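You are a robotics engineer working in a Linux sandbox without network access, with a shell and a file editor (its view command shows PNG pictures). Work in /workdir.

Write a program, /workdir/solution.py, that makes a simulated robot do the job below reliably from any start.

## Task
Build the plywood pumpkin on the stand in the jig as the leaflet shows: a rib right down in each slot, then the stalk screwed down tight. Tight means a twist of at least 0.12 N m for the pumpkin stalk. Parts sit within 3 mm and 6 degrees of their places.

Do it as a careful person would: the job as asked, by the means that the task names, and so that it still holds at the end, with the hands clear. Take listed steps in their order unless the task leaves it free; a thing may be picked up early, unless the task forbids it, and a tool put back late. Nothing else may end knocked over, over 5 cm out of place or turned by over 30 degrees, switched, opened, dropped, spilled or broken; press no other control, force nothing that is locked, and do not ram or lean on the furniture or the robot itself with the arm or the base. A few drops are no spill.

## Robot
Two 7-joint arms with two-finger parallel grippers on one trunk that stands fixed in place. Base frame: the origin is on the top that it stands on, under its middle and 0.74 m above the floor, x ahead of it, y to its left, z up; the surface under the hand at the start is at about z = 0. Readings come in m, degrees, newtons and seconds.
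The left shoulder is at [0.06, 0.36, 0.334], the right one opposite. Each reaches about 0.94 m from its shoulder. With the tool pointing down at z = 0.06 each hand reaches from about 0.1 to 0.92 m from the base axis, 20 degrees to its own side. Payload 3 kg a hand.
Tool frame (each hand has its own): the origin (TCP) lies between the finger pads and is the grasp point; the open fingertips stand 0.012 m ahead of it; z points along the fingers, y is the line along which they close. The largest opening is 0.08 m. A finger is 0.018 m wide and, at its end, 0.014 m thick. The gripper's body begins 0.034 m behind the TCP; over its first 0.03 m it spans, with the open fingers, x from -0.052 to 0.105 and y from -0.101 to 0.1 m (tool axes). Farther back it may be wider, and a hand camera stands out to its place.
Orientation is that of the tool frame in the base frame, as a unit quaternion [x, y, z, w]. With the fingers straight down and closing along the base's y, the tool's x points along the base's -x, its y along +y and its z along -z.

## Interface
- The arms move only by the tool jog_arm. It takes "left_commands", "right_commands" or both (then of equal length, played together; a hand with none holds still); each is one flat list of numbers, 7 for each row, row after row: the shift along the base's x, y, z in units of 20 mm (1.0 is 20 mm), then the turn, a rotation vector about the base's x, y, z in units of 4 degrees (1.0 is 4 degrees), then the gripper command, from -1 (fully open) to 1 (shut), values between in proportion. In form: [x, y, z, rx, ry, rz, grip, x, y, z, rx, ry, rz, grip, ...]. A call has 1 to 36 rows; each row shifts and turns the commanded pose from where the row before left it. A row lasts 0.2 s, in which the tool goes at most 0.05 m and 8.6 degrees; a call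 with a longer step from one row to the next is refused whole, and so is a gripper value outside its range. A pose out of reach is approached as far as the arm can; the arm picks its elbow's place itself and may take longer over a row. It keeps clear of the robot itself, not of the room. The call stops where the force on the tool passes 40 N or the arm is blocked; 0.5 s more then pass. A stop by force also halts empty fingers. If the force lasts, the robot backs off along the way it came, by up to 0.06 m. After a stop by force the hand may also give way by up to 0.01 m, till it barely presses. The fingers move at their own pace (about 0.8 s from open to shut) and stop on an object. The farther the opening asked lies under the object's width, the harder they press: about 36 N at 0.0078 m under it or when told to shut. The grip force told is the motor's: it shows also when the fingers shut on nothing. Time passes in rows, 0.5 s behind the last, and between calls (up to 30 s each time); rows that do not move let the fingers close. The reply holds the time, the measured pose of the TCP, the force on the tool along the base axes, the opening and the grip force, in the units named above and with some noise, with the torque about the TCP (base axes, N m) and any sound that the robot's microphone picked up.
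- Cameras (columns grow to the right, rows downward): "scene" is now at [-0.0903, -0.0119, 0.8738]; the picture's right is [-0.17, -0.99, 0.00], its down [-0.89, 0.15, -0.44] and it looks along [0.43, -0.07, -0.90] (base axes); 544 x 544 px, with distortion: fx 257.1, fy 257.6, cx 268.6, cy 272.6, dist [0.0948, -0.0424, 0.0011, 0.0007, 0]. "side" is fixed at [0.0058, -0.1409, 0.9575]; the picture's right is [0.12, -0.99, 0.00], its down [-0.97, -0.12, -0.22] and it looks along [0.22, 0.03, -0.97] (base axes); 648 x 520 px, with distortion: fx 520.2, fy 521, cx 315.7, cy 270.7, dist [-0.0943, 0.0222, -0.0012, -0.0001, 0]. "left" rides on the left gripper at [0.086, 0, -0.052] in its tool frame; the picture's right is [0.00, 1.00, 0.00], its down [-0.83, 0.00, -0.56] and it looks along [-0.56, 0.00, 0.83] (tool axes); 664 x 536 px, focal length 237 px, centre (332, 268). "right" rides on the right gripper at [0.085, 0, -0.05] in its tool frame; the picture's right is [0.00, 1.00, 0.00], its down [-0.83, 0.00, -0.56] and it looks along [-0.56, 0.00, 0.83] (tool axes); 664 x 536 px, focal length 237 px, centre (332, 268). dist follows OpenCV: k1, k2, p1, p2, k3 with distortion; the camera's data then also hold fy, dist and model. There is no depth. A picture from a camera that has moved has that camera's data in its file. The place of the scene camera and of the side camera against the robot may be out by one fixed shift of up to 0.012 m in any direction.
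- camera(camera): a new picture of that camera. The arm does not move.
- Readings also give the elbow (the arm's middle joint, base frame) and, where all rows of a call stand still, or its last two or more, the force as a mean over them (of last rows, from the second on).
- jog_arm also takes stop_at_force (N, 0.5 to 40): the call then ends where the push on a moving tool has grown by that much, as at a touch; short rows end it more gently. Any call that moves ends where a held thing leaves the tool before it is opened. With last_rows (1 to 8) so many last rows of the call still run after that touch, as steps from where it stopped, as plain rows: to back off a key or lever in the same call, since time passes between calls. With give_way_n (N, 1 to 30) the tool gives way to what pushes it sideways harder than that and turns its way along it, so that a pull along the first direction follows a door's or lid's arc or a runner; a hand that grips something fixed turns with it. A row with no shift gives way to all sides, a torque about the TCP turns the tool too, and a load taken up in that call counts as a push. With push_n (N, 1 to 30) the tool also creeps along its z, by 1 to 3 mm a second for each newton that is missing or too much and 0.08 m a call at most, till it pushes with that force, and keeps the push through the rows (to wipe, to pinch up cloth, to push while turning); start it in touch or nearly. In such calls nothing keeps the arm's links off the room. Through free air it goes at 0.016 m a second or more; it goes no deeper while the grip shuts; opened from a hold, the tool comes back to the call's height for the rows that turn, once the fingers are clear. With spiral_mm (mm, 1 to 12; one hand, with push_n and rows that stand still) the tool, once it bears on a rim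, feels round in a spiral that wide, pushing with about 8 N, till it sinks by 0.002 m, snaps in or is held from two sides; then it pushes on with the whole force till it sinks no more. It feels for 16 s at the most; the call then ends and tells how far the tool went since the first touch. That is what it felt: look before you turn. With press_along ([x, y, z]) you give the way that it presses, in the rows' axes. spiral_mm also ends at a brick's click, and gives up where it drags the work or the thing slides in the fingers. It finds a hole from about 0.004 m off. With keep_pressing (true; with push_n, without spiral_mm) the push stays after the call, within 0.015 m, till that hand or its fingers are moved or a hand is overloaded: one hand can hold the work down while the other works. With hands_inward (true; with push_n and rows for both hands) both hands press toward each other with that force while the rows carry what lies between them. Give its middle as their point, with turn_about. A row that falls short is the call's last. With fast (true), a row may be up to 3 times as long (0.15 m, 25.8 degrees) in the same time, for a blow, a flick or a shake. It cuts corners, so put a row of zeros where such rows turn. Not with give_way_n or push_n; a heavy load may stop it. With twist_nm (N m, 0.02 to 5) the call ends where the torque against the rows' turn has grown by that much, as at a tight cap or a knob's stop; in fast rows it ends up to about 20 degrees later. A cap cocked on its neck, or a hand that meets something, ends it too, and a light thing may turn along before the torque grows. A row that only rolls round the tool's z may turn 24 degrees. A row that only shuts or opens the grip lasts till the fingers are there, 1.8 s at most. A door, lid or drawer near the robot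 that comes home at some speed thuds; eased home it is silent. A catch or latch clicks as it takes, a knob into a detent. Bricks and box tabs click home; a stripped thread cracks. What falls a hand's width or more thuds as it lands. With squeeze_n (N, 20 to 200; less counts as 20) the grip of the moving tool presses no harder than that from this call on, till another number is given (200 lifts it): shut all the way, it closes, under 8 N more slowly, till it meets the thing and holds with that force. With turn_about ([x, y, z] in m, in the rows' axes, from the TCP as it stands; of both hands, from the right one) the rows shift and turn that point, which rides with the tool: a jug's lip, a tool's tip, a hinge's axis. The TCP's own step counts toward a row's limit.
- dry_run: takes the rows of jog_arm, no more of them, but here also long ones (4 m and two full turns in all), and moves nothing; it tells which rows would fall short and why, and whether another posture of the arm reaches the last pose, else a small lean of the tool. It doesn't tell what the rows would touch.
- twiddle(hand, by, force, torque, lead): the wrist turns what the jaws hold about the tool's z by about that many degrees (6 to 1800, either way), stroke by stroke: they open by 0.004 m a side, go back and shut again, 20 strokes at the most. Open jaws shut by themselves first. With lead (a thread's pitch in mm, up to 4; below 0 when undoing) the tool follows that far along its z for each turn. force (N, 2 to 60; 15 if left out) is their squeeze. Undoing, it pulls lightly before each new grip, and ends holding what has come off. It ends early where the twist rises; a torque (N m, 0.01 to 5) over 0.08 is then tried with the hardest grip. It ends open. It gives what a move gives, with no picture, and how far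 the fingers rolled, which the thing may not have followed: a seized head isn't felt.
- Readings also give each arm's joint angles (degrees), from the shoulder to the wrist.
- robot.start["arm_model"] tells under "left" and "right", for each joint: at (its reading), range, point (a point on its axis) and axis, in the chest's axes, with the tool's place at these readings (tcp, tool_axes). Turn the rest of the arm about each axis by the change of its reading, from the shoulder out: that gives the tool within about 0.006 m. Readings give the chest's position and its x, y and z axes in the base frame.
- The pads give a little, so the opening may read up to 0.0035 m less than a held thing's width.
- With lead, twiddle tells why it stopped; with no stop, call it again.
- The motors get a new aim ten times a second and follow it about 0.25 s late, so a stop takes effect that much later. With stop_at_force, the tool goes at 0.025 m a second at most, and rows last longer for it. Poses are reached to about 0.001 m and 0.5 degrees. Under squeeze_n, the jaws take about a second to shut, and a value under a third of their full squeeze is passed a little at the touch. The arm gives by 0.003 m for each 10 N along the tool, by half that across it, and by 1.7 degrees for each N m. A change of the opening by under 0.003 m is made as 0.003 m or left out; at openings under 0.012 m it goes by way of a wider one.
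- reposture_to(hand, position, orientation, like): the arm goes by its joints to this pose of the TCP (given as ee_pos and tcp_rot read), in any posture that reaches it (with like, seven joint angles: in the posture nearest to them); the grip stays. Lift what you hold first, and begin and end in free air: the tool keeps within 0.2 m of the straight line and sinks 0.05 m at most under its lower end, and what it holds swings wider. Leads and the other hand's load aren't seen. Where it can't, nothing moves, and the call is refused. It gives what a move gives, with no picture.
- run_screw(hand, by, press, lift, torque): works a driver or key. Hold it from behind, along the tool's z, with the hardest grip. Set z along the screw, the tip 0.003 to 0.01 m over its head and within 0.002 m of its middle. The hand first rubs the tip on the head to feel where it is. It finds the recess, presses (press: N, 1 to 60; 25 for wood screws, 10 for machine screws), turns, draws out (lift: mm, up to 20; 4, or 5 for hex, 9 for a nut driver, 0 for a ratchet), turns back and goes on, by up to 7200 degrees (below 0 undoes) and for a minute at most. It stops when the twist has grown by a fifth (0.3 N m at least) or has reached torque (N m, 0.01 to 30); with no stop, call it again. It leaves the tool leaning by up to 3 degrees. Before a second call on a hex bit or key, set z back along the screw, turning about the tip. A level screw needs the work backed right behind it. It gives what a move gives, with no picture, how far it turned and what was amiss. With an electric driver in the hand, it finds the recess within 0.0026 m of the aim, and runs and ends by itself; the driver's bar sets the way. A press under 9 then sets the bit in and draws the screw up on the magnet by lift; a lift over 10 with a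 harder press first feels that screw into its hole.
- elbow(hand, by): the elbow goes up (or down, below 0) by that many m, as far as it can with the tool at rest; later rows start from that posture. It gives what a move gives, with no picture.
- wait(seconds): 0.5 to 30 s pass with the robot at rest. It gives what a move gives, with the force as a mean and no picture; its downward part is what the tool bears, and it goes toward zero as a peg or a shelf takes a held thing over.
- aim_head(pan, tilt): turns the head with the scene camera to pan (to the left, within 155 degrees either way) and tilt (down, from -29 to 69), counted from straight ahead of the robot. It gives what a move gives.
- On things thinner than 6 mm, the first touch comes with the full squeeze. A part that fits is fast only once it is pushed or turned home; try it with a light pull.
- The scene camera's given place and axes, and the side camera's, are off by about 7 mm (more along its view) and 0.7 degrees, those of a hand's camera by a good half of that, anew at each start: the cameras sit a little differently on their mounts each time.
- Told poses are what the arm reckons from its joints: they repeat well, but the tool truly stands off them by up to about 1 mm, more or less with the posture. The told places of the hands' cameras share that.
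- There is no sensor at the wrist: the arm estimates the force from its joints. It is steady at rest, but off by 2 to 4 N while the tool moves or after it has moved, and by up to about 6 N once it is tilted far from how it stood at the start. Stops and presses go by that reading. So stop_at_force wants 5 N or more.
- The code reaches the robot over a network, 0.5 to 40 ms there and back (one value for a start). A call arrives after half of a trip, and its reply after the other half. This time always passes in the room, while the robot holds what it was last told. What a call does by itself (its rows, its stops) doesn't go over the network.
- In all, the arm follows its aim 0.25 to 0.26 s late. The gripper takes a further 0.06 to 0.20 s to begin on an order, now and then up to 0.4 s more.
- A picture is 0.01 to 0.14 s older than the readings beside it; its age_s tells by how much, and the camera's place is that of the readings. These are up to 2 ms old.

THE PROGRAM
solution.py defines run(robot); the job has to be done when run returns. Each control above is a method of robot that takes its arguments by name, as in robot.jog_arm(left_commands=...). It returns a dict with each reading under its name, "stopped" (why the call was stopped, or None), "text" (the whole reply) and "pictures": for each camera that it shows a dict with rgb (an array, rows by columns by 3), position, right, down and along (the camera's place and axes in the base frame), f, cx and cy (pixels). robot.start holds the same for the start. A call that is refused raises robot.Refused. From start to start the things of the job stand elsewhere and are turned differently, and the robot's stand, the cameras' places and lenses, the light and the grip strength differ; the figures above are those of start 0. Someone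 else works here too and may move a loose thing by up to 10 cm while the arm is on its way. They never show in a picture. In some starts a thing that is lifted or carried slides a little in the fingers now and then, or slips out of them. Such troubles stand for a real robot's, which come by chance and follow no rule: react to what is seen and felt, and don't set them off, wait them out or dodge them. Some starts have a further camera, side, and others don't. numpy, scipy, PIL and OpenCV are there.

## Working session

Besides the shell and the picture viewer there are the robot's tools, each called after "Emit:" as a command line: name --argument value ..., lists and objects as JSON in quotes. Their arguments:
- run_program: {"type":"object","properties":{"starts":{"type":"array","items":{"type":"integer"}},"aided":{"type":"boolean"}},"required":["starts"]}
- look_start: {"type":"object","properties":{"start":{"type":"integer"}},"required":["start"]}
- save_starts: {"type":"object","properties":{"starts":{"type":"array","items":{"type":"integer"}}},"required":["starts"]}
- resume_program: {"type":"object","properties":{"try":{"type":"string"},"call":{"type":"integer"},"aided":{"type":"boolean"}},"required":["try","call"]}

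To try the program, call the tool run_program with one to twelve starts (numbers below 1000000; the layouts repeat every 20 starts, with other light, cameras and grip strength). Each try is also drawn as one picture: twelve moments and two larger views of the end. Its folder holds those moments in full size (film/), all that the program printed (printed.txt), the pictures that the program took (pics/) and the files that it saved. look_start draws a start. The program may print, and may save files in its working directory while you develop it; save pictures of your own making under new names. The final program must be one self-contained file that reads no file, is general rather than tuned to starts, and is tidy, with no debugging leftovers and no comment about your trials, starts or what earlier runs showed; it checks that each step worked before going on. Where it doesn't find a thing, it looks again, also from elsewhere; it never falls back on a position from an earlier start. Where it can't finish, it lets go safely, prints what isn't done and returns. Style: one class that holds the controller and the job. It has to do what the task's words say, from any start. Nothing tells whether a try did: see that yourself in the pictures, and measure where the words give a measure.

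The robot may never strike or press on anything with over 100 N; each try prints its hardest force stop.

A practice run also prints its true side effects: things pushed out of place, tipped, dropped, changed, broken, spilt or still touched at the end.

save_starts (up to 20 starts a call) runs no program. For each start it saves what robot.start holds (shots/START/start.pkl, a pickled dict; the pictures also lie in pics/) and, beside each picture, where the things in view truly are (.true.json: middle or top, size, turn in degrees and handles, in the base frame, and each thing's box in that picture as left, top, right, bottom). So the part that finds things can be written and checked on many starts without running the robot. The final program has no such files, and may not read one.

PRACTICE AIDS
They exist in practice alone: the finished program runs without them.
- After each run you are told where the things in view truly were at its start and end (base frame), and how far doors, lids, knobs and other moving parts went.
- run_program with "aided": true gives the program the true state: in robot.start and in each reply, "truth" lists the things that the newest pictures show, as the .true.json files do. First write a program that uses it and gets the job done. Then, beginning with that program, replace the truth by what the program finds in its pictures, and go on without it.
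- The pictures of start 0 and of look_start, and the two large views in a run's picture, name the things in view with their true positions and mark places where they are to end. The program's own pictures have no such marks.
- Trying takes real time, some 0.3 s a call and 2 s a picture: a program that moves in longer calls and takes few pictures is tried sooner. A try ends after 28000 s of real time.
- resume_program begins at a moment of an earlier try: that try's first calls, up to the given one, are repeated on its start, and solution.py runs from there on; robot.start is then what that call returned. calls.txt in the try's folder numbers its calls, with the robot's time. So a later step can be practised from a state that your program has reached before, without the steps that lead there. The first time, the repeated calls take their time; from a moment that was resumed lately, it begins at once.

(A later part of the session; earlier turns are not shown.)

```bash
cd /workdir && sed -n 1,520p ctl.py
```

```text
# ---------------------------------------------------------------- the job

LOOKOUTS = [((0.30, -0.05, 0.36), -45), ((0.28, -0.15, 0.33), 10), ((0.36, 0.10, 0.36), -85),
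            ((0.40, -0.20, 0.36), -170), ((0.38, 0.22, 0.36), 0), ((0.50, 0.00, 0.40), -90)]
CLEAR_HEIGHT = 0.185
APPROACH = 0.055
HOVER = 0.045
OUTBOARD = pose_of([0.02, 0, 0])  # a rib's foot passes the hub only this far out from its slot
LEAD_IN = 0.0116
PECKS = ([(0, 0), (0, 0), (-0.3, 0.4), (-0.3, -0.4)], [(0, 0), (0.6, 0), (0, 0.9), (0, -0.9), (-0.8, 0)])
TOUCHING = -0.0015
TIGHT_NM = 0.2


class PumpkinBuilder:
    """Works with one arm at a time, led by that arm's hand camera; the other arm waits out of the way."""

    def __init__(self, robot):
        self.robot, self.state = robot, robot.start
        self.arms = [make_arm(robot.start, name) for name in ('left', 'right')]
        for arm in self.arms:
            arm.aim = self.tool(arm)
        self.columns = [arm.shoulder for arm in self.arms] + [np.array(robot.start['chest position'])]
        self.heights = np.full(ROOM.shape[:2], UNSEEN, np.float32)
        self.stand, self.stalk, self.leaflet, self.fixtures = None, None, None, []
        self.racked, self.loose, self.seated = [], [], {}
        self.last_place = None
        self.tight = False

    # ---- moving

    def call(self, name, aim=None, **arguments):
        """Works a control. The hand scatters round its aim, so the aim is kept for as long as readings bear it out."""
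        self.state = getattr(self.robot, name)(**arguments)
        self.arm.aim = self.tool()
        if aim is not None and not self.state['stopped']:
            miss = offset(aim, self.tool())
            if np.linalg.norm(miss[:3]) < 1.6 * MM and np.linalg.norm(miss[3:]) < 0.7 * DEG:
                self.arm.aim = nudged(aim, 0.2 * miss)
        return self.state['stopped']

    def reading(self, name):
        return self.state[f'{self.arm.name}_{name}']

    def tool(self, arm=None):
        name = (arm or self.arm).name
        return pose_of(self.state[name + '_ee_pos'], Rotation.from_quat(self.state[name + '_tcp_rot']).as_matrix())

    def holding(self):
        return self.arm.held is not None and self.reading('gripper_width') > 0.004

    def other_arm(self):
        return self.arms[self.arm is self.arms[0]]

    def path(self, goals, step, step_degrees):
        poses = [self.arm.aim]
        for goal in goals:
            poses += way(poses[-1], goal, step, step_degrees)
        return poses

    def commands(self, poses):
        """The rows that lead from each of the poses to the next."""
        rows = [[*((b - a)[:3, 3] / 0.02), *(Rotation.from_matrix(b[:3, :3] @ a[:3, :3].T).as_rotvec() / DEG / 4),
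                 1 - self.arm.opening / 0.04] for a, b in zip(poses, poses[1:])]
        return {self.arm.name + '_commands': np.ravel(rows).round(5).tolist()}

    def is_at(self, goal):
        miss = offset(goal, self.tool())
        return np.linalg.norm(miss[:3]) < 0.004 and np.linalg.norm(miss[3:]) < 2.5 * DEG

    def move(self, *goals, step=0.03, step_degrees=7, **options):
        """Goes through the goals in straight lines. Tells whether the hand arrived."""
        poses = self.path(goals, step, step_degrees)
        for first in range(0, len(poses) - 1, 36):
            part = poses[first:first + 37]
            if self.call('jog_arm', part[-1], **self.commands(part), **options):
                break
        return self.is_at(goals[-1])

    def feel(self, *goals, force, step=0.005):
        """Goes slowly, and stops at a touch."""
        return self.move(*goals, step=step, step_degrees=3, stop_at_force=force)

    def jaws(self, opening):
        self.arm.opening = opening
        if opening:
            self.arm.held = None
        self.move(self.arm.aim)

    def dry_run(self, goals, step=0.1, step_degrees=40):
        try:
            return self.robot.dry_run(**self.commands(self.path(goals, step, step_degrees)))['text']
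        except self.robot.Refused:
            return ''

    def in_reach(self, goals):
        return 'every row is in reach' in self.dry_run(goals)

    def can_get_to(self, pose):
        verdict = self.dry_run([pose], 4, 360)
        return 'every row is in reach' in verdict or 'another posture' in verdict

    def load_points(self, arm=None):
        """Points on what the hand holds, in the tool's axes."""
        arm = arm or self.arm
        return apply(arm.held, arm.rim) if arm.held is not None else np.zeros((0, 3))

    def bulk(self, arm=None):
        """Points on the hand and on its load, in the tool's axes."""
        return np.vstack([hand_points(0.08), self.load_points(arm)])

    def lifted(self, pose, height=CLEAR_HEIGHT):
        """The pose, raised if need be till the hand and its load are wholly above that height."""
        lowest = apply(pose, self.bulk())[:, 2].min()
        return raised(pose, max(0.0, height - lowest))

    def rise(self, height=CLEAR_HEIGHT):
        """Goes straight up, but also forward if the elbow would else swing out to the side or the trunk is near."""
        goal = self.lifted(self.tool(), height)
        if self.is_at(goal):
            return True
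        goals = np.array([shifted(goal, [ahead, 0, 0]) for ahead in np.arange(0, 0.2, 0.03)])
        gaps = elbow_gap(self.arm, solve_arm(self.arm, goals, self.reading('joint angles')[2:3])[0])
        first = max(way(self.tool(), goal, 0.06, 90)[0], self.lifted(self.tool(), 0.135), key=lambda pose: pose[2, 3])
        if self.move(first, goals[gaps.clip(None, 0).argmax()]):
            return True
        return 'out of reach' in self.state['text'] and goal[0, 3] < 0.25 and self.move(goals[4])

    def swing_is_free(self, start, end):
        """Whether the arm, turning its joints evenly from one posture to the other, keeps clear of everything."""
        postures, space, other = np.linspace(start, end, 20), self.space(), self.other_arm()
        hands = apply_each(arm_frames(self.arm, postures)[2], self.bulk()[::2])
        beside = cKDTree(apply(self.tool(other), self.bulk(other))).query(hands, distance_upper_bound=0.03)[0]
        gaps = np.array([elbow_gap(self.arm, postures),
                         self.arm.elbow_room - (self.arm.side * hands[..., 1]).max(1),
                         (hands[..., 2] - np.minimum(height_at(space.heights, hands), TALLEST)).min(1) - 0.015,
                         clearance(hands, space.things) - 0.015,
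                         beside.min(1) - 0.02])
        return (gaps.min(1) > gaps[:, [0, -1]].min(1).clip(None, 0) - 0.002).all()

    def reposture(self, posture, pose=None):
        """Goes by the joints to the posture, or to a pose in the posture nearest to it. Tells whether it did."""
        pose = arm_frames(self.arm, posture[None])[2][0] if pose is None else pose
        try:
            self.arm.blocked = bool(self.call('reposture_to', pose, hand=self.arm.name, like=posture.tolist(),
                                              position=pose[:3, 3].tolist(),
                                              orientation=Rotation.from_matrix(pose[:3, :3]).as_quat().tolist()))
        except self.robot.Refused:
            return False
        return self.is_at(pose) and not self.arm.blocked

    def turn_joints(self, posture, pose=None):
        """Goes by the joints at one go; in stages if the upper arm has too far to unwind for that."""
        stages = np.linspace(self.reading('joint angles'), posture, 5)
        if self.reposture(posture, pose):
            return True
        wound = abs(stages[0, 2] - posture[2]) > 60 and not self.arm.blocked
        wound and note('STAGES')  # DEV
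        return wound and all(self.reposture(stage) for stage in stages[1:-1]) and self.reposture(posture, pose)

    def swing(self, posture, pose=None):
        """Goes by the joints to the pose, in that posture; by way of the rest if the straight way is not free."""
        now = np.array(self.reading('joint angles'))
        if self.swing_is_free(now, posture):
            return self.turn_joints(posture, pose)
        note('via', now.round(), posture.round())  # DEV
        return (self.swing_is_free(now, REST) and self.swing_is_free(REST, posture)
                and self.turn_joints(REST) and self.turn_joints(posture, pose))

    def overhead(self, goal, height):
        """A pose over everything with a free, straight way down to the goal. None if the arm gets to none."""
        for ahead in (0, 0.06, 0.12):
            above = shifted(self.lifted(goal, height), [ahead, 0, 0])
            descent = apply_each(np.array(way(above, goal, 0.01, 90)), self.bulk())
            if (not ahead or self.gap(np.vstack(descent), self.space()) > 0) and self.can_get_to(above):
                return above
        return None

    def travel(self, *goals):
        """Goes over everything to the first goal, in a posture from which the arm can go on through the others."""
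        loaded, self.arm.blocked, swung = self.holding(), False, False
        for height in (CLEAR_HEIGHT, TALLEST + 0.02) if self.can_get_to(goals[-1]) else ():
            above = None if swung else self.overhead(goals[0], height)
            if above is None:
                break
            postures, strain = solve_arm(self.arm, np.array([above, *goals]))
            strain = strain.max(0)
            for index in np.argsort(strain)[:min(3, np.isfinite(strain).sum())]:
                if self.arm.blocked or not self.rise(height) or self.holding() != loaded:
                    return False
                if self.swing(postures[0, index], above):
                    if self.in_reach(goals):
                        return self.is_at(goals[0]) or self.move(goals[0])
                    swung = True
        return False

    def rest(self):
        """Takes the hand high up to the arm's own side."""
        pose = arm_frames(self.arm, REST[None])[2][0]
        if not (self.is_at(pose) or any(self.rise(height) and self.swing(REST) for height in (CLEAR_HEIGHT, 0.35))):
            note('RESTJOG')  # DEV
            self.move(pose_of(pose[:3, 3] * [1.1, 0.85, 0.7], self.tool()[:3, :3]))
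            self.swing(REST)

    def use(self, arm):
        """Sends the working arm to its rest if the other one is wanted."""
        if arm is not self.arm:
            self.rest()
            self.arm = arm

    # ---- planning

    def things(self, but=None):
        parts = [self.stand, self.stalk, self.leaflet, *self.racked, *self.loose, *self.seated.values(), *self.fixtures]
        return [thing for thing in parts if thing is not None and thing is not but]

    def space(self, but=None):
        """What is in the way: the things of known shape, and a map of heights for all else."""
        return Record(things=self.things(but), heights=fenced(self.heights, self.things(), self.columns))

    @staticmethod
    def gap(points, space):
        """The least room round the points; below TOUCHING they would meet something."""
        above = (points[:, 2] - height_at(space.heights, points)).min()
        return above if above < TOUCHING else clearance(points, space.things, 0.005)

    def costs(self, arm, poses, points, space, approach=0.0):
        """How hard each pose is for an arm whose hand takes up the points, and the way to it; inf if impossible."""
        poses = np.array(poses)
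        hands = apply_each(poses, points[::2])
        from_robot = np.min([np.linalg.norm(hands[..., :2] - column[:2], axis=2).min(1) for column in self.columns], 0)
        costs = (0.105 - from_robot).clip(0) / 0.002 + (lean_of(poses) - 35).clip(0) / 5
        costs[(from_robot < 0.06) | ((hands[..., 2] - height_at(space.heights, hands)).min(1) < TOUCHING)] = np.inf
        possible = np.flatnonzero(np.isfinite(costs))
        if not len(possible):
            return costs
        postures, strain = solve_arm(arm, poses[possible])
        if elbow_gap(arm, REST) < 0.1:
            strain[elbow_gap(arm, solve_arm(arm, np.array([self.lifted(pose) for pose in poses[possible]]))[0]) < 0] = np.inf
        costs[possible] += strain.min(1)
        for index, links in zip(possible, link_points(arm, postures[np.arange(len(possible)), strain.argmin(1)])):
            gap = self.gap(np.vstack([links, apply(poses[index], points)]), space) if costs[index] < np.inf else -1
            if gap > TOUCHING and approach:
                entry = backed(poses[index], approach)
                steps = np.array([backed(poses[index], approach / 2), entry, raised(entry, 0.04), raised(entry, 0.09)])
                gap = min(gap, self.gap(np.vstack(apply_each(steps, points)), space))
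            costs[index] += np.inf if gap < TOUCHING else max(0, 0.003 - gap) / 0.002
        return costs

    def hold_costs(self, arm, pose, holds, space):
        """How hard it is for the arm to take, or let go of, a part at that pose by each of the holds."""
        costs, tools = np.full(len(holds), np.inf), pose @ np.array([hold.pose for hold in holds])
        for opening in (NARROW, WIDE):
            chosen = np.flatnonzero((lean_of(tools) < 62) & [hold.opening == opening for hold in holds])
            if len(chosen):
                costs[chosen] = self.costs(arm, tools[chosen], hand_points(opening), space, APPROACH)
        return costs

    def slot_pose(self, slot):
        return self.stand.pose @ spin(slot)

    def empty_slots(self):
        """In an order that leaves low, free ways to the later ones; slots with a rib lying across them are left out."""
        first = min(SLOT_HEADINGS, key=lambda slot: abs(wrap(heading(self.slot_pose(slot)[:, 0]) - 30)))
        return [int(slot) for slot in (first + np.array([0, 60, 120, -60, -120, -180])) % 360 if slot not in self.seated]

    def slot_costs(self, arm, holds, but=None):
        """For each empty slot, how hard it is to put a rib in by each of the holds."""
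        space, strays = self.space(but), [rib for rib in [*self.loose, self.stalk] if rib and rib is not but]
        return {slot: self.hold_costs(arm, self.slot_pose(slot), holds, space) for slot in self.empty_slots()
                if min(clearance(apply(raised(self.slot_pose(slot), up), RIB_RIM), strays) for up in (0, 0.02)) > 0.002}

    # ---- looking

    def look(self):
        """A view of the hand's camera. The hand's pose in it comes from the picture's own, finer data."""
        arm = self.arm
        picture = self.robot.camera(camera=arm.name)['pictures'][arm.name]
        if arm.white is None:
            arm.white, arm.eye = white_of(picture), inverse(self.tool()) @ place_of(picture)
        arm.sightings.append((self.tool(), place_of(picture)))
        told = shifted(place_of(picture), -arm.skew)
        view = make_view(picture, arm, told, told @ inverse(arm.eye), self.reading('gripper_width'))
        carve(self.heights, view)
        return view

    def learn_eye(self, views):
        """Splits the camera's told place into its place on the hand and a fixed shift of the told place."""
        arm = self.arm
        slopes = np.vstack([np.c_[tool[:3, :3], np.eye(3)[:, :2]] for tool, _ in arm.sightings])
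        gaps = np.concatenate([(told - tool)[:3, 3] for tool, told in arm.sightings])
        solution = np.linalg.lstsq(slopes, gaps, rcond=None)[0]
        axes = Rotation.from_matrix([tool[:3, :3].T @ told[:3, :3] for tool, told in arm.sightings]).mean()
        skew = np.r_[solution[3:], 0]
        for view in views:
            view.told = shifted(view.told, arm.skew - skew)
        arm.eye, arm.skew = pose_of(solution[:3], axes.as_matrix()), skew

    def look_from(self, poses):
        """A view from each of the poses that the hand gets to."""
        return [self.look() for pose in poses if self.travel(pose)]

    def look_round(self, point, height, back, count, arms=None):
        """Views of a point from several sides, by the working arm unless the other gets round it much better."""
        yaws, space = np.arange(0, 360, 15), self.space()
        poses = [hand_pose([*point[:2], height] - turn(UP, yaw) @ [back, 0, 0], yaw) for yaw in yaws]
        rings = [(arm, self.costs(arm, poses, hand_points(0.08), space) < 5) for arm in arms or self.arms]
        arm, usable = max(rings, key=lambda ring: ring[1].sum() * (2 if ring[0] is self.arm else 1))
        self.use(arm)
        chosen = list(np.flatnonzero(usable))
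        while len(chosen) > count:
            gaps = (np.roll(yaws[chosen], -1) - np.roll(yaws[chosen], 1)) % 360
            del chosen[gaps.argmin()]
        return self.look_from(poses[index] for index in chosen)

    def follow_stand(self, views, also=()):
        """Brings the stand, which has some play in its jig, and the ribs in it up to date."""
        stand = make_thing(STAND, self.stand.pose, [1.5, 1.5, 0.4], [0.08, 0.08, 0.8])
        fit(views, [stand], [*self.things(but=self.stand), *also])
        note('stand', pm(offset(self.stand.pose, stand.pose)), round(stand.match, 2), round(stand.seen))  # DEV
        if stand.match > 0.5:
            for rib in self.seated.values():
                rib.pose = stand.pose @ inverse(self.stand.pose) @ rib.pose
            self.stand = stand
        return stand.match > 0.5

    # ---- getting ready

    def survey(self):
        """Finds the stand, learns from several views of it how each hand's camera sits, and finds the parts."""
        for self.arm in self.arms:
            self.rise(0.35)
        self.use(self.arms[0])
        for position, yaw in LOOKOUTS:
            views = self.look_from([hand_pose(position, yaw)])
            first = find_stand(views[0], position, 0.4) if views else None
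            if first and self.calibrate(views, first):
                break
        else:
            raise RuntimeError('the stand was not found')
        self.take_stock(views)
        self.use(self.arms[1])
        if not any(self.calibrate([], self.stand) for _ in range(2)):
            raise RuntimeError('the second hand did not see the stand')
        note('survey', pm(self.arm.mount), pp(self.stand.pose), round(self.stand.match, 2))  # DEV

    def take_stock(self, views):
        middle = self.last_place = self.stand.pose[:3, 3]
        self.racked = find_standing_ribs(views, middle, 0.36, [self.stand])
        fit(views, self.things(), reaches=(2, 2), calibrate=True)
        self.fixtures = [Record(shape=RACK, pose=rib.pose) for rib in self.racked]
        self.fixtures.append(Record(shape=JIG, pose=self.stand.pose))
        for arm in self.arms:
            arm.elbow_room = max(arm.elbow_room, table_width(self.heights, arm.side) - 0.05)
        self.leaflet = find_leaflet(views, middle, self.things())
        self.stalk = find_stalk(views, middle, 0.45, self.things())
        note('survey', len(views), pm(self.arm.mount), pp(self.stand.pose), [round(t.match, 2) for t in [self.stand, *self.racked]], self.stalk and pp(self.stalk.pose), self.leaflet and (pp(self.leaflet.pose), round(self.leaflet.match, 2)), [round(a.elbow_room, 2) for a in self.arms])  # DEV

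    def calibrate(self, views, first):
        """Looks at the stand from all sides, far and near, and fits the stand and the camera's mount together."""
        middle = first.pose[:3, 3] * [1, 1, 0]
        level = pose_of(middle, turn(UP, heading(first.pose[:, 0])))
        self.stand = make_thing(STAND, level, [20, 20, 0.05], [0.05, 0.05, 5])
        views += self.look_round(middle, 0.36, 0.15, 2 + 3 * len(views), [self.arm])
        views += self.look_round(middle, 0.2, 0.025, 4, [self.arm])
        found = [(view, find_stand(view, middle, 0.12)) for view in views]
        found = [(view, stand) for view, stand in found if stand]
        if len(found) < 4:
            return False
        views[:] = [view for view, _ in found]
        self.learn_eye(views)
        for view, stand in found:
            alike = stand.pose if stand.pose[:3, 0] @ level[:3, 0] > 0 else stand.pose @ spin(180)
            view.error = offset(view.told, level @ inverse(alike) @ view.told)
        fit(views, [self.stand], self.racked, reaches=(3, 2, 2), calibrate=True)
        if self.stand.match < 0.6:
            self.arm.mount = np.zeros(6)
        return self.stand.match >= 0.6

    # ---- taking and leaving parts

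    def go_for(self, plans):
        """Takes the hand over the part by the cheapest plan that works, and gives that plan. None if none does."""
        for plan in sorted(plans, key=lambda plan: plan.cost)[:80]:
            if plan.cost == np.inf:
                break
            self.use(plan.arm)
            self.arm.opening = plan.hold.opening
            pick = plan.pose @ plan.hold.pose
            if self.travel(backed(pick, APPROACH), pick):
                note('plan', plan.arm.name, round(plan.cost, 1), 'hold', pp(plan.hold.pose), plan.hold.opening, 'lean', round(lean_of(pick)), self.reading('joint angles'))  # DEV
                return plan
        return None

    def grip(self, pose, hold, rim):
        """Feels its way on to a part and shuts the fingers. Tells whether the part is in them."""
        pick = pose @ hold.pose
        self.jaws(hold.opening)
        self.feel(backed(pick, 0.03), backed(pick, 0.005), force=9)
        if self.is_at(backed(pick, 0.005)):
            self.feel(backed(pick, -hold.touch), force=6, step=0.002)
            if self.state['stopped']:
                self.move(raised(self.tool(), 0.001))
        if self.is_at(pick):
            self.jaws(0)
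            if hold.widths[0] < self.reading('gripper_width') < hold.widths[1]:
                self.arm.held, self.arm.rim = inverse(self.tool()) @ pose, rim
                self.last_place = apply(pose, rim.mean(0))
                return True
            self.jaws(hold.opening)
        note('NOGRIP', pm(offset(pick, self.tool())))  # DEV
        self.feel(backed(pick, APPROACH), force=12)
        return False

    def let_go(self, opening):
        self.jaws(opening)
        self.move(backed(self.tool(), APPROACH), step=0.02)

    def free_spots(self):
        """Bare places on the table where a hand can work at ease, the best first."""
        spots, space = table_grid([0.28, 0], 0.3, 0, 0.03).reshape(-1, 3), self.space()
        spots = spots[np.linalg.norm(spots, axis=1) > 0.16]
        ease = np.min([solve_arm(arm, np.array([hand_pose(spot + 0.02 * UP, -90 * arm.side) for spot in spots]))[1].min(1)
                       for arm in self.arms], 0)
        room = sum(np.array([self.gap(spot + ring(radius, 2, 24), space) > 0 for spot in spots]).astype(int)
                   for radius in (0, 20, 35, 50, 65, 80, 100))
        return spots[np.argsort(ease - 2 * room + np.abs(spots[:, 0] - 0.25) / 0.08)][:8]

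    def put_down(self, axis):
        """Sets the held part on a bare place, with the axis (in the part's axes) as near to upright as can be."""
        points, load, puts = hand_points(WIDE), self.load_points(), []
        for spot, yaw, most in product(self.free_spots(), range(0, 360, 30), (50, 40, 30, 20)):
            plumb = hand_pose(0, yaw)[:3, :3]
            swing = Rotation.align_vectors([UP], [plumb @ self.arm.held[:3, :3] @ axis])[0].as_rotvec()
            angle = np.linalg.norm(swing) / DEG + 1e-9
            rotation = Rotation.from_rotvec(swing * min(1, most / angle)).as_matrix() @ plumb
            turned_load = load @ rotation.T
            put = pose_of(spot - [*turned_load.mean(0)[:2], turned_load[:, 2].min()], rotation)
            puts.append((max(0, angle - most) / 3 + len(puts) / 200, put))
        costs = self.costs(self.arm, [put for _, put in puts], points, self.space(), APPROACH) + [c for c, _ in puts]
        for index in np.argsort(costs)[:min(12, np.isfinite(costs).sum())]:
            put = puts[index][1]
            if self.travel(raised(put, 0.015), put):
                note('put down', pp(put @ self.arm.held), 'lean', round(lean_of(put)), round(costs[index], 1))  # DEV
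                self.feel(raised(put, -apply(put, points)[:, 2].min()), force=5, step=0.002)
                self.last_place = apply(self.tool(), load.mean(0))
                self.let_go(WIDE)
                return
            if not self.holding():
                return
        raise RuntimeError('there is no room to set a part down')

    # ---- finding ribs

    def check_rib(self, slot, views):
        """Whether the views show a rib right down in the slot."""
        self.seated.pop(slot, None)
        rib = make_thing(SLOTTED_RIB, self.slot_pose(slot), [0.5, 0.7, 4], [0.6, 0.4, 0.6], TENON)
        fit(views, [rib], self.things())
        error = apply(inverse(self.slot_pose(slot)) @ rib.pose, RIB_MIDDLE) - RIB_MIDDLE
        note('check', slot, np.round(error * 1000, 1), round(rib.match, 2), round(rib.seen))  # DEV
        if rib.match > 0.6 and np.linalg.norm(error) < 0.0025 and error[2] < 0.0015:
            self.seated[slot] = rib
        return slot in self.seated

    def search_rib(self):
        """Looks for a rib that is unaccounted for: round where one was last, then round the stand and both sides."""
        middle = self.stand.pose[:3, 3]
        for place in (self.last_place, middle, middle + [-0.1, 0.3, 0], middle + [0, -0.28, 0]):
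            views = self.look_round(place, 0.33, 0.13, 4)
            if any([self.check_rib(slot, views) for slot in self.empty_slots()]):
                return
            printed = footprints([self.leaflet] if self.leaflet else [])
            heights = np.maximum(self.space().heights, self.heights * printed)
            for spot in orange_spots(views, place, 0.4, self.things(), heights) if len(views) > 1 else ():
                rough = find_loose_rib(views, spot, self.things())
                note('spot', np.round(spot, 3), rough and (pp(rough.pose), round(rough.match, 2)))  # DEV
                spot = apply(rough.pose, RIB_CENTRE) if rough else spot
                near = self.look_round(spot, 0.21, 0.06, 3)
                near += views[:max(0, 3 - len(near))]
                rib = (rough and fit_rib(near, [rough.pose], self.things(), 3, 3)) or find_loose_rib(near, spot, self.things())
                if rib:
                    note('FOUND', pp(rib.pose), np.round(apply(rib.pose, RIB_CENTRE), 3), round(rib.match, 2), round(rib.orange, 2))  # DEV
                    self.loose.append(rib)
                    return

    # ---- taking ribs

    def rack_plans(self):
        """Ways to take a racked rib to the next slot: short, with little turning, and easy on the arm."""
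        space, plans = self.space(), []
        for arm in self.arms:
            into = self.slot_costs(arm, TOP_HOLDS)
            for rib in self.racked:
                picking = self.hold_costs(arm, rib.pose, TOP_HOLDS, space)
                for (rank, slot), (index, hold) in product(enumerate(into), enumerate(TOP_HOLDS)):
                    carry = (self.slot_pose(slot) - rib.pose) @ hold.pose
                    crowding = sum(1 - clearance(apply(self.slot_pose(slot), RIB_RIM), [stray], 0.15) / 0.15
                                   for stray in self.loose)
                    cost = (picking[index] + into[slot][index] + hold.cost + np.linalg.norm(carry[:3, 3]) / 0.01
                            + np.linalg.norm(carry[:3, :3]) * 2 + 12 * rank + 150 * crowding + (arm is not self.arm))
                    plans.append(Record(cost=cost, arm=arm, part=rib, pose=rib.pose, hold=hold, slot=slot))
        return plans

    def loose_plans(self, rib):
        """Ways to pick up a stray rib: best to go straight into a slot, else to pass to the other hand, else any."""
        space, plans = self.space(), []
        for arm in self.arms:
            into = np.min([[np.inf] * len(TOP_HOLDS), *self.slot_costs(arm, TOP_HOLDS, rib).values()], 0)
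            onward = np.r_[into, np.full(len(OTHER_HOLDS), np.inf)]
            for hold, cost, after in zip(TOP_HOLDS + OTHER_HOLDS,
                                         self.hold_costs(arm, rib.pose, TOP_HOLDS + OTHER_HOLDS, space), onward):
                if cost < np.inf:
                    after = min(after, 10 if any(takers(hold.pose, hold.opening)) else 25)
                    plans.append(Record(cost=cost + hold.cost + after + (arm is not self.arm), arm=arm, part=rib,
                                        pose=rib.pose, hold=hold, slot=None))
        note('loose plans', len(plans), np.round(sorted(p.cost for p in plans)[:4], 1))  # DEV
```

```bash
cd /workdir && sed -n 520,940p ctl.py
```

```text
        note('loose plans', len(plans), np.round(sorted(p.cost for p in plans)[:4], 1))  # DEV
        return plans

    def take_racked_rib(self, rib, hold):
        """Grips a rib that stands in a rack and draws it out. A rib that is not as expected is looked for anew."""
        self.racked = [other for other in self.racked if other is not rib]
        self.last_place = apply(rib.pose, RIB_CENTRE)
        seen = make_thing(SLOTTED_RIB, rib.pose, [1.5, 1.5, 0.3], [0.5, 0.3, 0.5], TENON)
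        fit([self.look()], [seen], self.things())
        note('pre', pm(offset(rib.pose, seen.pose)), round(seen.match, 2))  # DEV
        if seen.match > 0.55 and self.grip(seen.pose, hold, RIB_RIM):
            view, gripped = self.look(), make_thing(SLOTTED_RIB, seen.pose, [1, 1, 0.5], [0.7, 0.3, 0.7], TENON)
            fit([view], [gripped], self.things())
            note('grip', pm(offset(seen.pose, gripped.pose)), round(gripped.match, 2), round(ends_met(gripped), 2))  # DEV
            self.arm.held = inverse(view.tool) @ (gripped if gripped.match > 0.55 else seen).pose
            self.arm.matches += [gripped.match] * (gripped.match > 0.55)
            self.move(raised(self.tool(), HOVER), step=0.012)

    def take_loose_rib(self, rib, hold):
        """Grips a stray rib, if it is still as it was seen, and lifts it clear."""
        self.loose = [other for other in self.loose if other is not rib]
        self.last_place = apply(rib.pose, RIB_CENTRE)
        seen = fit_rib([self.look()], [rib.pose], self.things(), 1.5, 1)
        note('pre', seen and (pm(offset(rib.pose, seen.pose)), round(seen.match, 2)))  # DEV
        if seen and self.grip(seen.pose, hold, RIB_RIM):
            if not self.feel(raised(self.tool(), 0.045), force=12) and self.holding():
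                note('HOOKED')  # DEV
                self.let_go(hold.opening)

    def fetch_rib(self):
        """Tries to get a rib into a hand: a stray one if it can be gripped, else a racked one. Gives the slot meant."""
        if len(self.seated) + len(self.racked) + len(self.loose) < len(SLOT_HEADINGS):
            self.search_rib()
        plan = self.go_for([plan for rib in self.loose for plan in self.loose_plans(rib)])
        if plan:
            self.take_loose_rib(plan.part, plan.hold)
            return None
        plan = self.go_for(self.rack_plans())
        if plan:
            self.take_racked_rib(plan.part, plan.hold)
            return plan.slot
        if self.empty_slots():
            raise RuntimeError('a rib cannot be gripped where it lies' if self.loose + self.racked else 'a rib was not found')
        return None

    # ---- ribs in the hand

    def rib_stayed(self, view):
        """Whether the rib sits between the finger pads as it did; small shifts are taken into account."""
        expected, pivot = view.tool @ self.arm.held, inverse(self.arm.held)[:3, 3]
        firm = make_thing(RIB, expected, [0.15, 0.5, 0.15], [0.5, 0.06, 0.5], pivot)
        loose = make_thing(RIB, expected, [1.5, 0.5, 1.5], [0.5, 1, 0.5], pivot)
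        fit([view], [firm], self.things(), reaches=(3, 2, 2))
        fit([view], [loose], self.things(), reaches=(5, 3, 2, 2))
        note('held', [(np.round((apply(inverse(expected) @ r.pose, np.array([TENON, TONGUE])) - [TENON, TONGUE]) * 1000, 1).tolist(), round(r.match, 2), round(ends_met(r), 2)) for r in (firm, loose)])  # DEV
        for rib in (firm, loose):
            if self.is_convincing(rib):
                self.arm.held = inverse(view.tool) @ rib.pose
                return True
        return False

    def is_convincing(self, rib):
        """Whether a held rib's fit is about as good as this camera gives for a rib whose place is known."""
        return rib.match / np.median(self.arm.matches or 0.82) + 0.3 * ends_met(rib) > 1.04

    def see_held_rib(self):
        """Looks anew at how the rib sits in the fingers. Tells whether it is there, in a known way."""
        if not self.holding():
            return False
        view, held = self.look(), self.arm.held
        if abs(held[1, 1]) > 0.7:
            self.arm.held = flat_in_fingers(held)
            return self.rib_stayed(view) or self.show_rib()
        tips = pose_of([0, 0, 0.009])
        guesses = [view.tool @ tips @ pose_of(rotation=turn([0, 1, 0], droop) @ turn(UP, twist)) @ inverse(tips) @ held
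                   for droop, twist in product(range(-40, 41, 8), range(-10, 11, 5))]
        rib = fit_rib([view], guesses, self.things(), 3, 5, reaches=(12, 9, 6, 4, 3, 2, 2))
        note('edge held', rib and (pm(offset(view.tool @ held, rib.pose)), round(rib.match, 2)))  # DEV
        if rib:
            self.arm.held = inverse(view.tool) @ rib.pose
        return rib is not None

    def show_rib(self):
        """Holds a rib that has slid up to the other hand's camera. Tells whether that found how it sits."""
        holder, before = self.arm, self.arm.held
        holder.rim = apply(inverse(before), SLID_RIM)
        for plan in self.meeting_plans([(0, Record(pose=inverse(before) @ pose)) for pose in VIEWPOINTS])[:4]:
            if not (self.holding() and self.travel(plan.pose @ inverse(before))):
                continue
            own, self.arm = self.look(), self.other_arm()
            views = self.look_from([plan.pose @ plan.hold.pose])
            self.use(holder)
            others = [*self.things(), own.hand]
            rib = views and self.holding() and find_held_rib(views[0], own.tool, own.tool @ before, others)
            note('SHOWN', rib and (np.round((inverse(rib.pose) @ own.tool)[:3, 3] * 1000, 1), pm(offset(own.tool @ before, rib.pose)), round(rib.match, 2)))  # DEV
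            if rib:
                rib = make_thing(RIB, own.tool @ flat_in_fingers(inverse(own.tool) @ rib.pose), [1.5, 1, 1.5], [1, 0.5, 1])
                fit([own], [rib], self.things(), reaches=(8, 5, 3, 2))
                note('own view', pm(offset(rib.expected, rib.pose)), round(rib.match, 2), round(ends_met(rib), 2))  # DEV
                holder.held, holder.rim = inverse(own.tool) @ (rib.pose if rib.match > 0.65 else rib.expected), RIB_RIM
                return True
        return False

    def slot_for_held_rib(self, wanted):
        """The wanted slot, or else the easiest, that the rib can go into as it is held now. None if there is none."""
        hold = Record(pose=inverse(self.arm.held), opening=NARROW)
        if abs(hold.pose[1, 1]) < 0.9 or lean_of(hold.pose) > 35 or hold.pose[2, 3] < 0.09:
            return None
        costs = {slot: cost[0] - 10 * (slot == wanted) for slot, cost in self.slot_costs(self.arm, [hold]).items()}
        return min((slot for slot in costs if costs[slot] < np.inf), key=costs.get, default=None)

    def meeting_plans(self, holds):
        """Poses of the held rib at which the other hand can get to one of the holds, given with their costs."""
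        giver, taker, space, own, plans = self.arm, self.other_arm(), self.space(), inverse(self.arm.held), []
        for onward, hold in sorted(holds, key=lambda pair: pair[0])[:4]:
            level = meeting(*(own, hold.pose)[::int(giver.side)])
            ribs = np.array([pose_of([x, y, z], turn(UP, yaw) @ turn([0, 1, 0], tilt) @ level) @ pose_of(-RIB_CENTRE)
                             for x, y, z, yaw, tilt in product((0.24, 0.32, 0.4), (-0.06, 0.04, 0.14), (0.17, 0.26),
                                                               (-35, 0, 35), (0, 30))])
            costs = (self.costs(giver, ribs @ own, np.vstack([hand_points(WIDE), self.load_points()]), space, 0.12)
                     + self.costs(taker, ribs @ hold.pose, hand_points(NARROW), space, 0.12))
            plans += [Record(cost=cost + onward + 30 * apply(rib, RIB_CENTRE)[2], pose=rib, hold=hold)
                      for cost, rib in zip(costs, ribs) if cost + onward < np.inf]
        return sorted(plans, key=lambda plan: plan.cost)

    def grip_opening(self):
        return NARROW if self.reading('gripper_width') < 0.011 else WIDE

    def hand_over(self):
        """Passes the held rib to the other hand, which takes it by its top. Tells whether a way was found."""
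        giver, taker, opening = self.arm, self.other_arm(), self.grip_opening()
        holds = list(takers(inverse(giver.held), opening))
        into = np.min([[np.inf] * len(holds), *self.slot_costs(taker, holds).values()], 0) if holds else []
        for plan in self.meeting_plans([(cost + hold.cost, hold) for cost, hold in zip(into, holds)])[:6]:
            offer = plan.pose @ inverse(giver.held)
            if not (self.travel(offer) and self.in_reach([backed(offer, 0.12)])) and self.holding():
                continue
            if not (self.see_held_rib() and self.is_at(offer)):
                return True
            if not any(hold is plan.hold for hold in takers(inverse(giver.held), opening)):
                continue
            rib = self.tool() @ giver.held
            note('meet', giver.name, pp(rib), round(plan.cost, 1), 'taker', pp(plan.hold.pose))  # DEV
            self.arm, taker.opening, take = taker, NARROW, rib @ plan.hold.pose
            taken = (self.travel(backed(take, 0.13), take) and self.move(backed(take, APPROACH), step=0.015)
                     and self.grip(rib, plan.hold, RIB_RIM))
            if taken:
                self.arm = giver
                self.jaws(opening)
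            self.move(backed(self.tool(), 0.12 if taken else 0.07), step=0.015)
            self.use(self.other_arm())
            if taken or not self.holding():
                return True
        return False

    def carry_rib(self, goal):
        """Takes the held rib to over the goal: low if it is low and there is a free way, else over everything."""
        hold, space, load = inverse(self.arm.held), self.space(), self.load_points()
        hover = raised(goal, HOVER)
        low = apply(self.tool(), load)[:, 2].min() < 0.09 and lean_of(self.tool()) < 30
        for goals in ([hover @ hold], [hover @ pose_of([0.09, 0, 0]) @ hold, hover @ hold]) if low else ():
            poses = np.array(self.path(goals, 0.008, 4))
            if (self.gap(np.vstack(apply_each(poses[2:-2] if len(poses) > 4 else poses, load)), space) > 0.004
                    and self.gap(np.vstack(apply_each(poses[::4], hand_points(NARROW))), space) > TOUCHING
                    and self.in_reach(goals + [goal @ hold])):
                note('carry', len(goals))  # DEV
                return self.move(*goals, step=0.025, step_degrees=6) and self.holding()
        note('carry by travel')  # DEV
        if not self.travel(self.lifted(hover @ OUTBOARD @ hold, 0.135), hover @ OUTBOARD @ hold, goal @ hold):
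            return False
        return (self.holding() and self.rib_stayed(self.look())
                and self.feel(hover @ OUTBOARD @ hold, hover @ hold, force=8) and self.holding())

    def rib_gap(self, goal):
        return apply(inverse(goal) @ self.tool() @ self.arm.held, TENON)[2] - TENON[2]

    def push_rib_down(self, goal, asides):
        """Lowers the rib into its slot. Where it lands on a rim, lifts it and tries again, a hair (mm) aside."""
        for aside in asides:
            line = goal @ pose_of(np.r_[aside, 0] * MM) @ inverse(self.arm.held)
            if self.feel(raised(line, 0.017), force=8, step=0.003):
                self.feel(raised(line, -0.004), force=6, step=0.0015)
            note('gap', round(self.rib_gap(goal) * 1000, 1), np.round((apply(inverse(goal) @ self.tool() @ self.arm.held, np.array([TENON, TONGUE])) - [TENON, TONGUE])[:, :2] * 1000, 1).tolist())  # DEV
            for entered, force in ((LEAD_IN, 13), (0.008, 22)):
                if 0.0015 < self.rib_gap(goal) < entered and self.holding():
                    self.feel(raised(self.tool(), -force / 3000 - self.rib_gap(goal)), force=force, step=0.001)
                    note('firm', force, round(self.rib_gap(goal) * 1000, 1))  # DEV
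            if not (0.008 < self.rib_gap(goal) < 0.015 and self.holding()):
                return

    def insert_rib(self, slot):
        """Lines the held rib up over the slot, pushes it down and lets go. Backs off if it has shifted or won't go."""
        if not self.carry_rib(self.slot_pose(slot)):
            return
        stand_seen = True
        for asides in PECKS:
            view = self.look()
            stand_seen = self.follow_stand([view], [Record(shape=RIB, pose=view.tool @ self.arm.held)])
            if not (stand_seen and self.rib_stayed(view)):
                break
            goal = self.slot_pose(slot)
            self.last_place = apply(goal, RIB_CENTRE)
            self.push_rib_down(goal, asides)
            if self.rib_gap(goal) < 0.008 or not self.holding():
                self.let_go(NARROW)
                view = self.look()
                self.follow_stand([view], [Record(shape=RIB, pose=goal)])
                self.check_rib(slot, [view])
                slot in self.seated or note('NOT SEATED', slot)  # DEV
                return
            self.move(raised(self.tool(), HOVER - self.rib_gap(goal)), step=0.008)
        note('BACKOFF')  # DEV
        outward = shifted(self.tool(), self.slot_pose(slot)[:3, :3] @ OUTBOARD[:3, 3])
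        self.feel(outward, self.lifted(outward, 0.14), force=8)
        if not (stand_seen or self.follow_stand(self.look_round(self.stand.pose[:3, 3], 0.33, 0.13, 3, [self.arm]))):
            raise RuntimeError('the stand has left its place')

    def deliver_rib(self, wanted):
        """Gets the held rib into a slot, by way of the other hand if need be; failing that, lays it down."""
        for _ in range(5):
            if not self.see_held_rib():
                break
            slot = self.slot_for_held_rib(wanted)
            if slot is not None:
                self.insert_rib(slot)
            elif not self.hand_over():
                break
        if self.holding():
            note('LAYDOWN')  # DEV
            face = np.array([0, 1, 0])
            self.put_down(face if self.arm.held[2, 1] < 0 else -face)
        elif self.arm.held is not None:
            self.last_place = (self.tool() @ self.arm.held @ pose_of(RIB_CENTRE))[:3, 3]
            note('LOST', np.round(self.last_place, 3))  # DEV
            self.let_go(NARROW)

    def ribs_are_down(self):
        """Checks all the slots once more from several sides."""
        views = self.look_round(self.stand.pose[:3, 3], 0.22, 0.06, 3)
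        self.follow_stand(views)
        return all([self.check_rib(int(slot), views) for slot in SLOT_HEADINGS])

    def set_ribs(self):
        for _ in range(24):
            if not self.empty_slots() and self.ribs_are_down():
                return
            self.deliver_rib(self.fetch_rib())
        raise RuntimeError('the ribs would not go into their slots')

    # ---- the stalk

    def search_stalk(self):
        """Looks for the stalk round where it was last, then round the stand and to both sides."""
        middle, self.stalk = self.stand.pose[:3, 3], None
        for place in (self.last_place, middle * [0.5, 1, 1], middle, middle + [-0.1, 0.3, 0], middle + [0, -0.28, 0]):
            views = self.look_round(place, 0.28, 0.08, 3)
            self.stalk = find_stalk(views, place, 0.35, self.things()) if views else None
            if self.stalk:
                note('stalk at', pp(self.stalk.pose), round(self.stalk.match, 2))  # DEV
                return
        raise RuntimeError('the stalk was not found')

    def stalk_plans(self):
        """Ways to grip the stalk: along its axis if there is room for the hand, else as nearly so as can be."""
        pose, space = self.stalk.pose, self.space()
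        pose = pose @ spin(heading(pose[2]))
        return [Record(cost=cost + hold.cost + (arm is not self.arms[0]) * 3, arm=arm, pose=pose, hold=hold)
                for arm in self.arms
                for hold, cost in zip(STALK_HOLDS, self.hold_costs(arm, pose, STALK_HOLDS, space))]

    def take_stalk(self, plan):
        """Grips the stalk, if it is still as it was seen, and lifts it."""
        before, self.stalk, self.last_place = self.stalk.pose, None, plan.pose[:3, 3]
        standing = before[2, 2] > 0.99
        seen = fit_stalk([self.look()], before, self.things(), [3, 3, 0.5] if standing else 2, 0.3 if standing else 2)
        note('stalk near', seen and (pp(seen.pose), round(seen.match, 2)))  # DEV
        if seen and self.grip(shifted(plan.pose, (seen.pose - before)[:3, 3]), plan.hold, STALK_RIM):
            self.feel(raised(backed(self.tool(), 0.015), 0.02), force=12)

    def see_held_stalk(self):
        """Looks at the stalk in the fingers and notes how it sits there. Gives the view, or None if it is gone."""
        if not self.holding():
            return None
        view = self.look()
        expected = view.tool @ self.arm.held
        stalk = fit_stalk([view], expected, [], 1.5, 1.5, reaches=(4, 3, 2))
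        if stalk is None or stalk.match < 0.65:
            guess = climb(stalk_score([view]), [expected], inverse(self.arm.held)[:3, 3], 4, [6, 6, 0])[0]
            stalk = max([stalk, fit_stalk([view], guess, [], 4, 6)], key=lambda s: s.match if s else 0)
            note('STALK SLID')  # DEV
        if stalk:
            self.arm.held = inverse(view.tool) @ stalk.pose
            note('held stalk', pp(self.arm.held), round(stalk.match, 2))  # DEV
        return view

    def stalk_in_line(self):
        """Whether the stalk lies along the fingers, so that a roll of the wrist turns it about its own axis."""
        return self.holding() and lean_of(self.arm.held) < 6 and np.linalg.norm(self.arm.held[:2, 3]) < 0.004

    def stalk_hand(self, height, yaw):
        """The hand's pose that holds the stalk upright over the stud, with its foot at that height."""
        plumb = hand_pose(0, yaw)[:3, :3]
        rotation = Rotation.align_vectors([UP], [plumb @ self.arm.held[:3, 2]])[0].as_matrix() @ plumb
        return pose_of(apply(self.stand.pose, height * UP) - rotation @ self.arm.held[:3, 3], rotation)

    def stalk_foot(self):
        """The held stalk's foot in the stand's axes."""
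        return (inverse(self.stand.pose) @ self.tool() @ self.arm.held)[:3, 3]

    def centre_stalk(self, yaw):
        """Lowers the stalk to just over the stud, correcting by eye. Tells whether it is centred there."""
        for height in (0.137, 0.131, 0.131, 0.131, None):
            view = self.see_held_stalk()
            if not self.stalk_in_line():
                return False
            self.follow_stand([view], [Record(shape=STALK, pose=view.tool @ self.arm.held)])
            foot = self.stalk_foot()
            note('foot', np.round(foot * 1000, 1))  # DEV
            if height is None or (foot[2] < 0.133 and np.linalg.norm(foot[:2]) < 0.4 * MM):
                return np.linalg.norm(foot[:2]) < 1 * MM
            self.move(self.stalk_hand(height, yaw), step=0.008, step_degrees=3)
        return False

    def start_stalk(self):
        """Sets the held stalk on the stud and starts its thread. Tells whether it took."""
        yaw = heading(self.stand.pose[:3, 3] - self.arm.shoulder) - 45 * self.arm.side + 50
        for _ in range(4):
            turning = [self.stalk_hand(0.125, yaw - angle) for angle in (0, 60, 120)]
            if not (self.travel(self.stalk_hand(0.15, yaw), *turning) and self.centre_stalk(yaw)):
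                if self.stalk_in_line():
                    continue
                return False
            self.feel(self.stalk_hand(0.119, yaw), force=5, step=0.0015)
            note('ON', np.round(self.stalk_foot() * 1000, 1))  # DEV
            for _ in range(2):
                foot = self.tool()[:3, :3] @ self.arm.held[:3, 3]
                self.call('jog_arm', push_n=5, turn_about=foot.tolist(),
                          **self.commands([spin(-angle) for angle in range(0, 61, 12)]))
                note('turned', np.round(self.stalk_foot() * 1000, 1))  # DEV
            if not self.see_held_stalk():
                return False
            note('turned, seen', np.round(self.stalk_foot() * 1000, 1))  # DEV
            if self.stalk_foot()[2] < 0.125 or not self.feel(raised(self.tool(), 0.008), force=6, step=0.002):
                return True
        return False

    def stalk_on_stud(self):
        """How far the stalk's foot stands over the hub, seen from above. None if it is not on the stud."""
        view = self.look()
        stalk = max((fit_stalk([view], raised(self.stand.pose, (HUB_TOP + up) * MM), self.things(), [1, 1, 3], 0.5)
                     for up in (0, 6)), key=lambda s: s.match if s else 0)
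        note('end stalk', stalk and (pp(inverse(self.stand.pose) @ stalk.pose), stalk.match))  # DEV
        return stalk and (inverse(self.stand.pose) @ stalk.pose)[2, 3] - HUB_TOP * MM

    def screw_stalk(self):
        """Turns the stalk down till the twist is reached, and looks that it sits on the hub."""
        for _ in range(6):
            stopped = self.call('twiddle', hand=self.arm.name, by=1800, force=15, torque=TIGHT_NM, lead=1.0)
            note('twiddle', stopped, np.round(self.stalk_foot() * 1000, 1), self.reading('torque'))  # DEV
            if stopped:
                break
        self.last_place = self.stand.pose[:3, 3]
        self.let_go(WIDE)
        standing = self.stalk_on_stud()
        self.tight = standing is not None and standing < 1.5 * MM and 'twist' in (stopped or '')

    def set_stalk(self):
        if self.stalk:
            self.last_place = self.stalk.pose[:3, 3]
        self.use(self.arms[0])
        for _ in range(10):
            self.search_stalk()
            plan = self.go_for(self.stalk_plans())
            if plan is None:
                raise RuntimeError('the stalk cannot be gripped where it lies')
            self.take_stalk(plan)
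            if self.see_held_stalk() and self.stalk_in_line() and self.start_stalk():
                self.screw_stalk()
                if self.tight:
                    return
            elif self.holding():
                self.put_down(UP)
            if self.arm.held is not None:
                self.last_place = self.tool()[:3, 3]
                note('LOST stalk', np.round(self.last_place, 3))  # DEV
                self.let_go(WIDE)
        raise RuntimeError('the stalk would not go on')

    # ---- all of it

    def leave(self):
        """Sets down whatever a hand still holds, and takes the hands away."""
        for self.arm in (self.arm, self.other_arm()):
            if self.holding():
                self.feel(raised(self.tool(), -self.tool()[2, 3]), force=5)
                self.let_go(WIDE)
            self.rest()

    def run(self):
        try:
            self.survey()
            self.set_ribs()
            self.set_stalk()
        except (RuntimeError, self.robot.Refused) as trouble:
            print('Stopped:', trouble)
        self.leave()
        if len(self.seated) == len(SLOT_HEADINGS) and self.tight:
            print('Done: six ribs are down in their slots and the stalk is tight.')
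        else:
            print(f'Not done: {len(SLOT_HEADINGS) - len(self.seated)} slots are without a rib;',
                  'the stalk is', 'tight.' if self.tight else 'not screwed down tight.')


def run(robot):
    PumpkinBuilder(robot).run()
```

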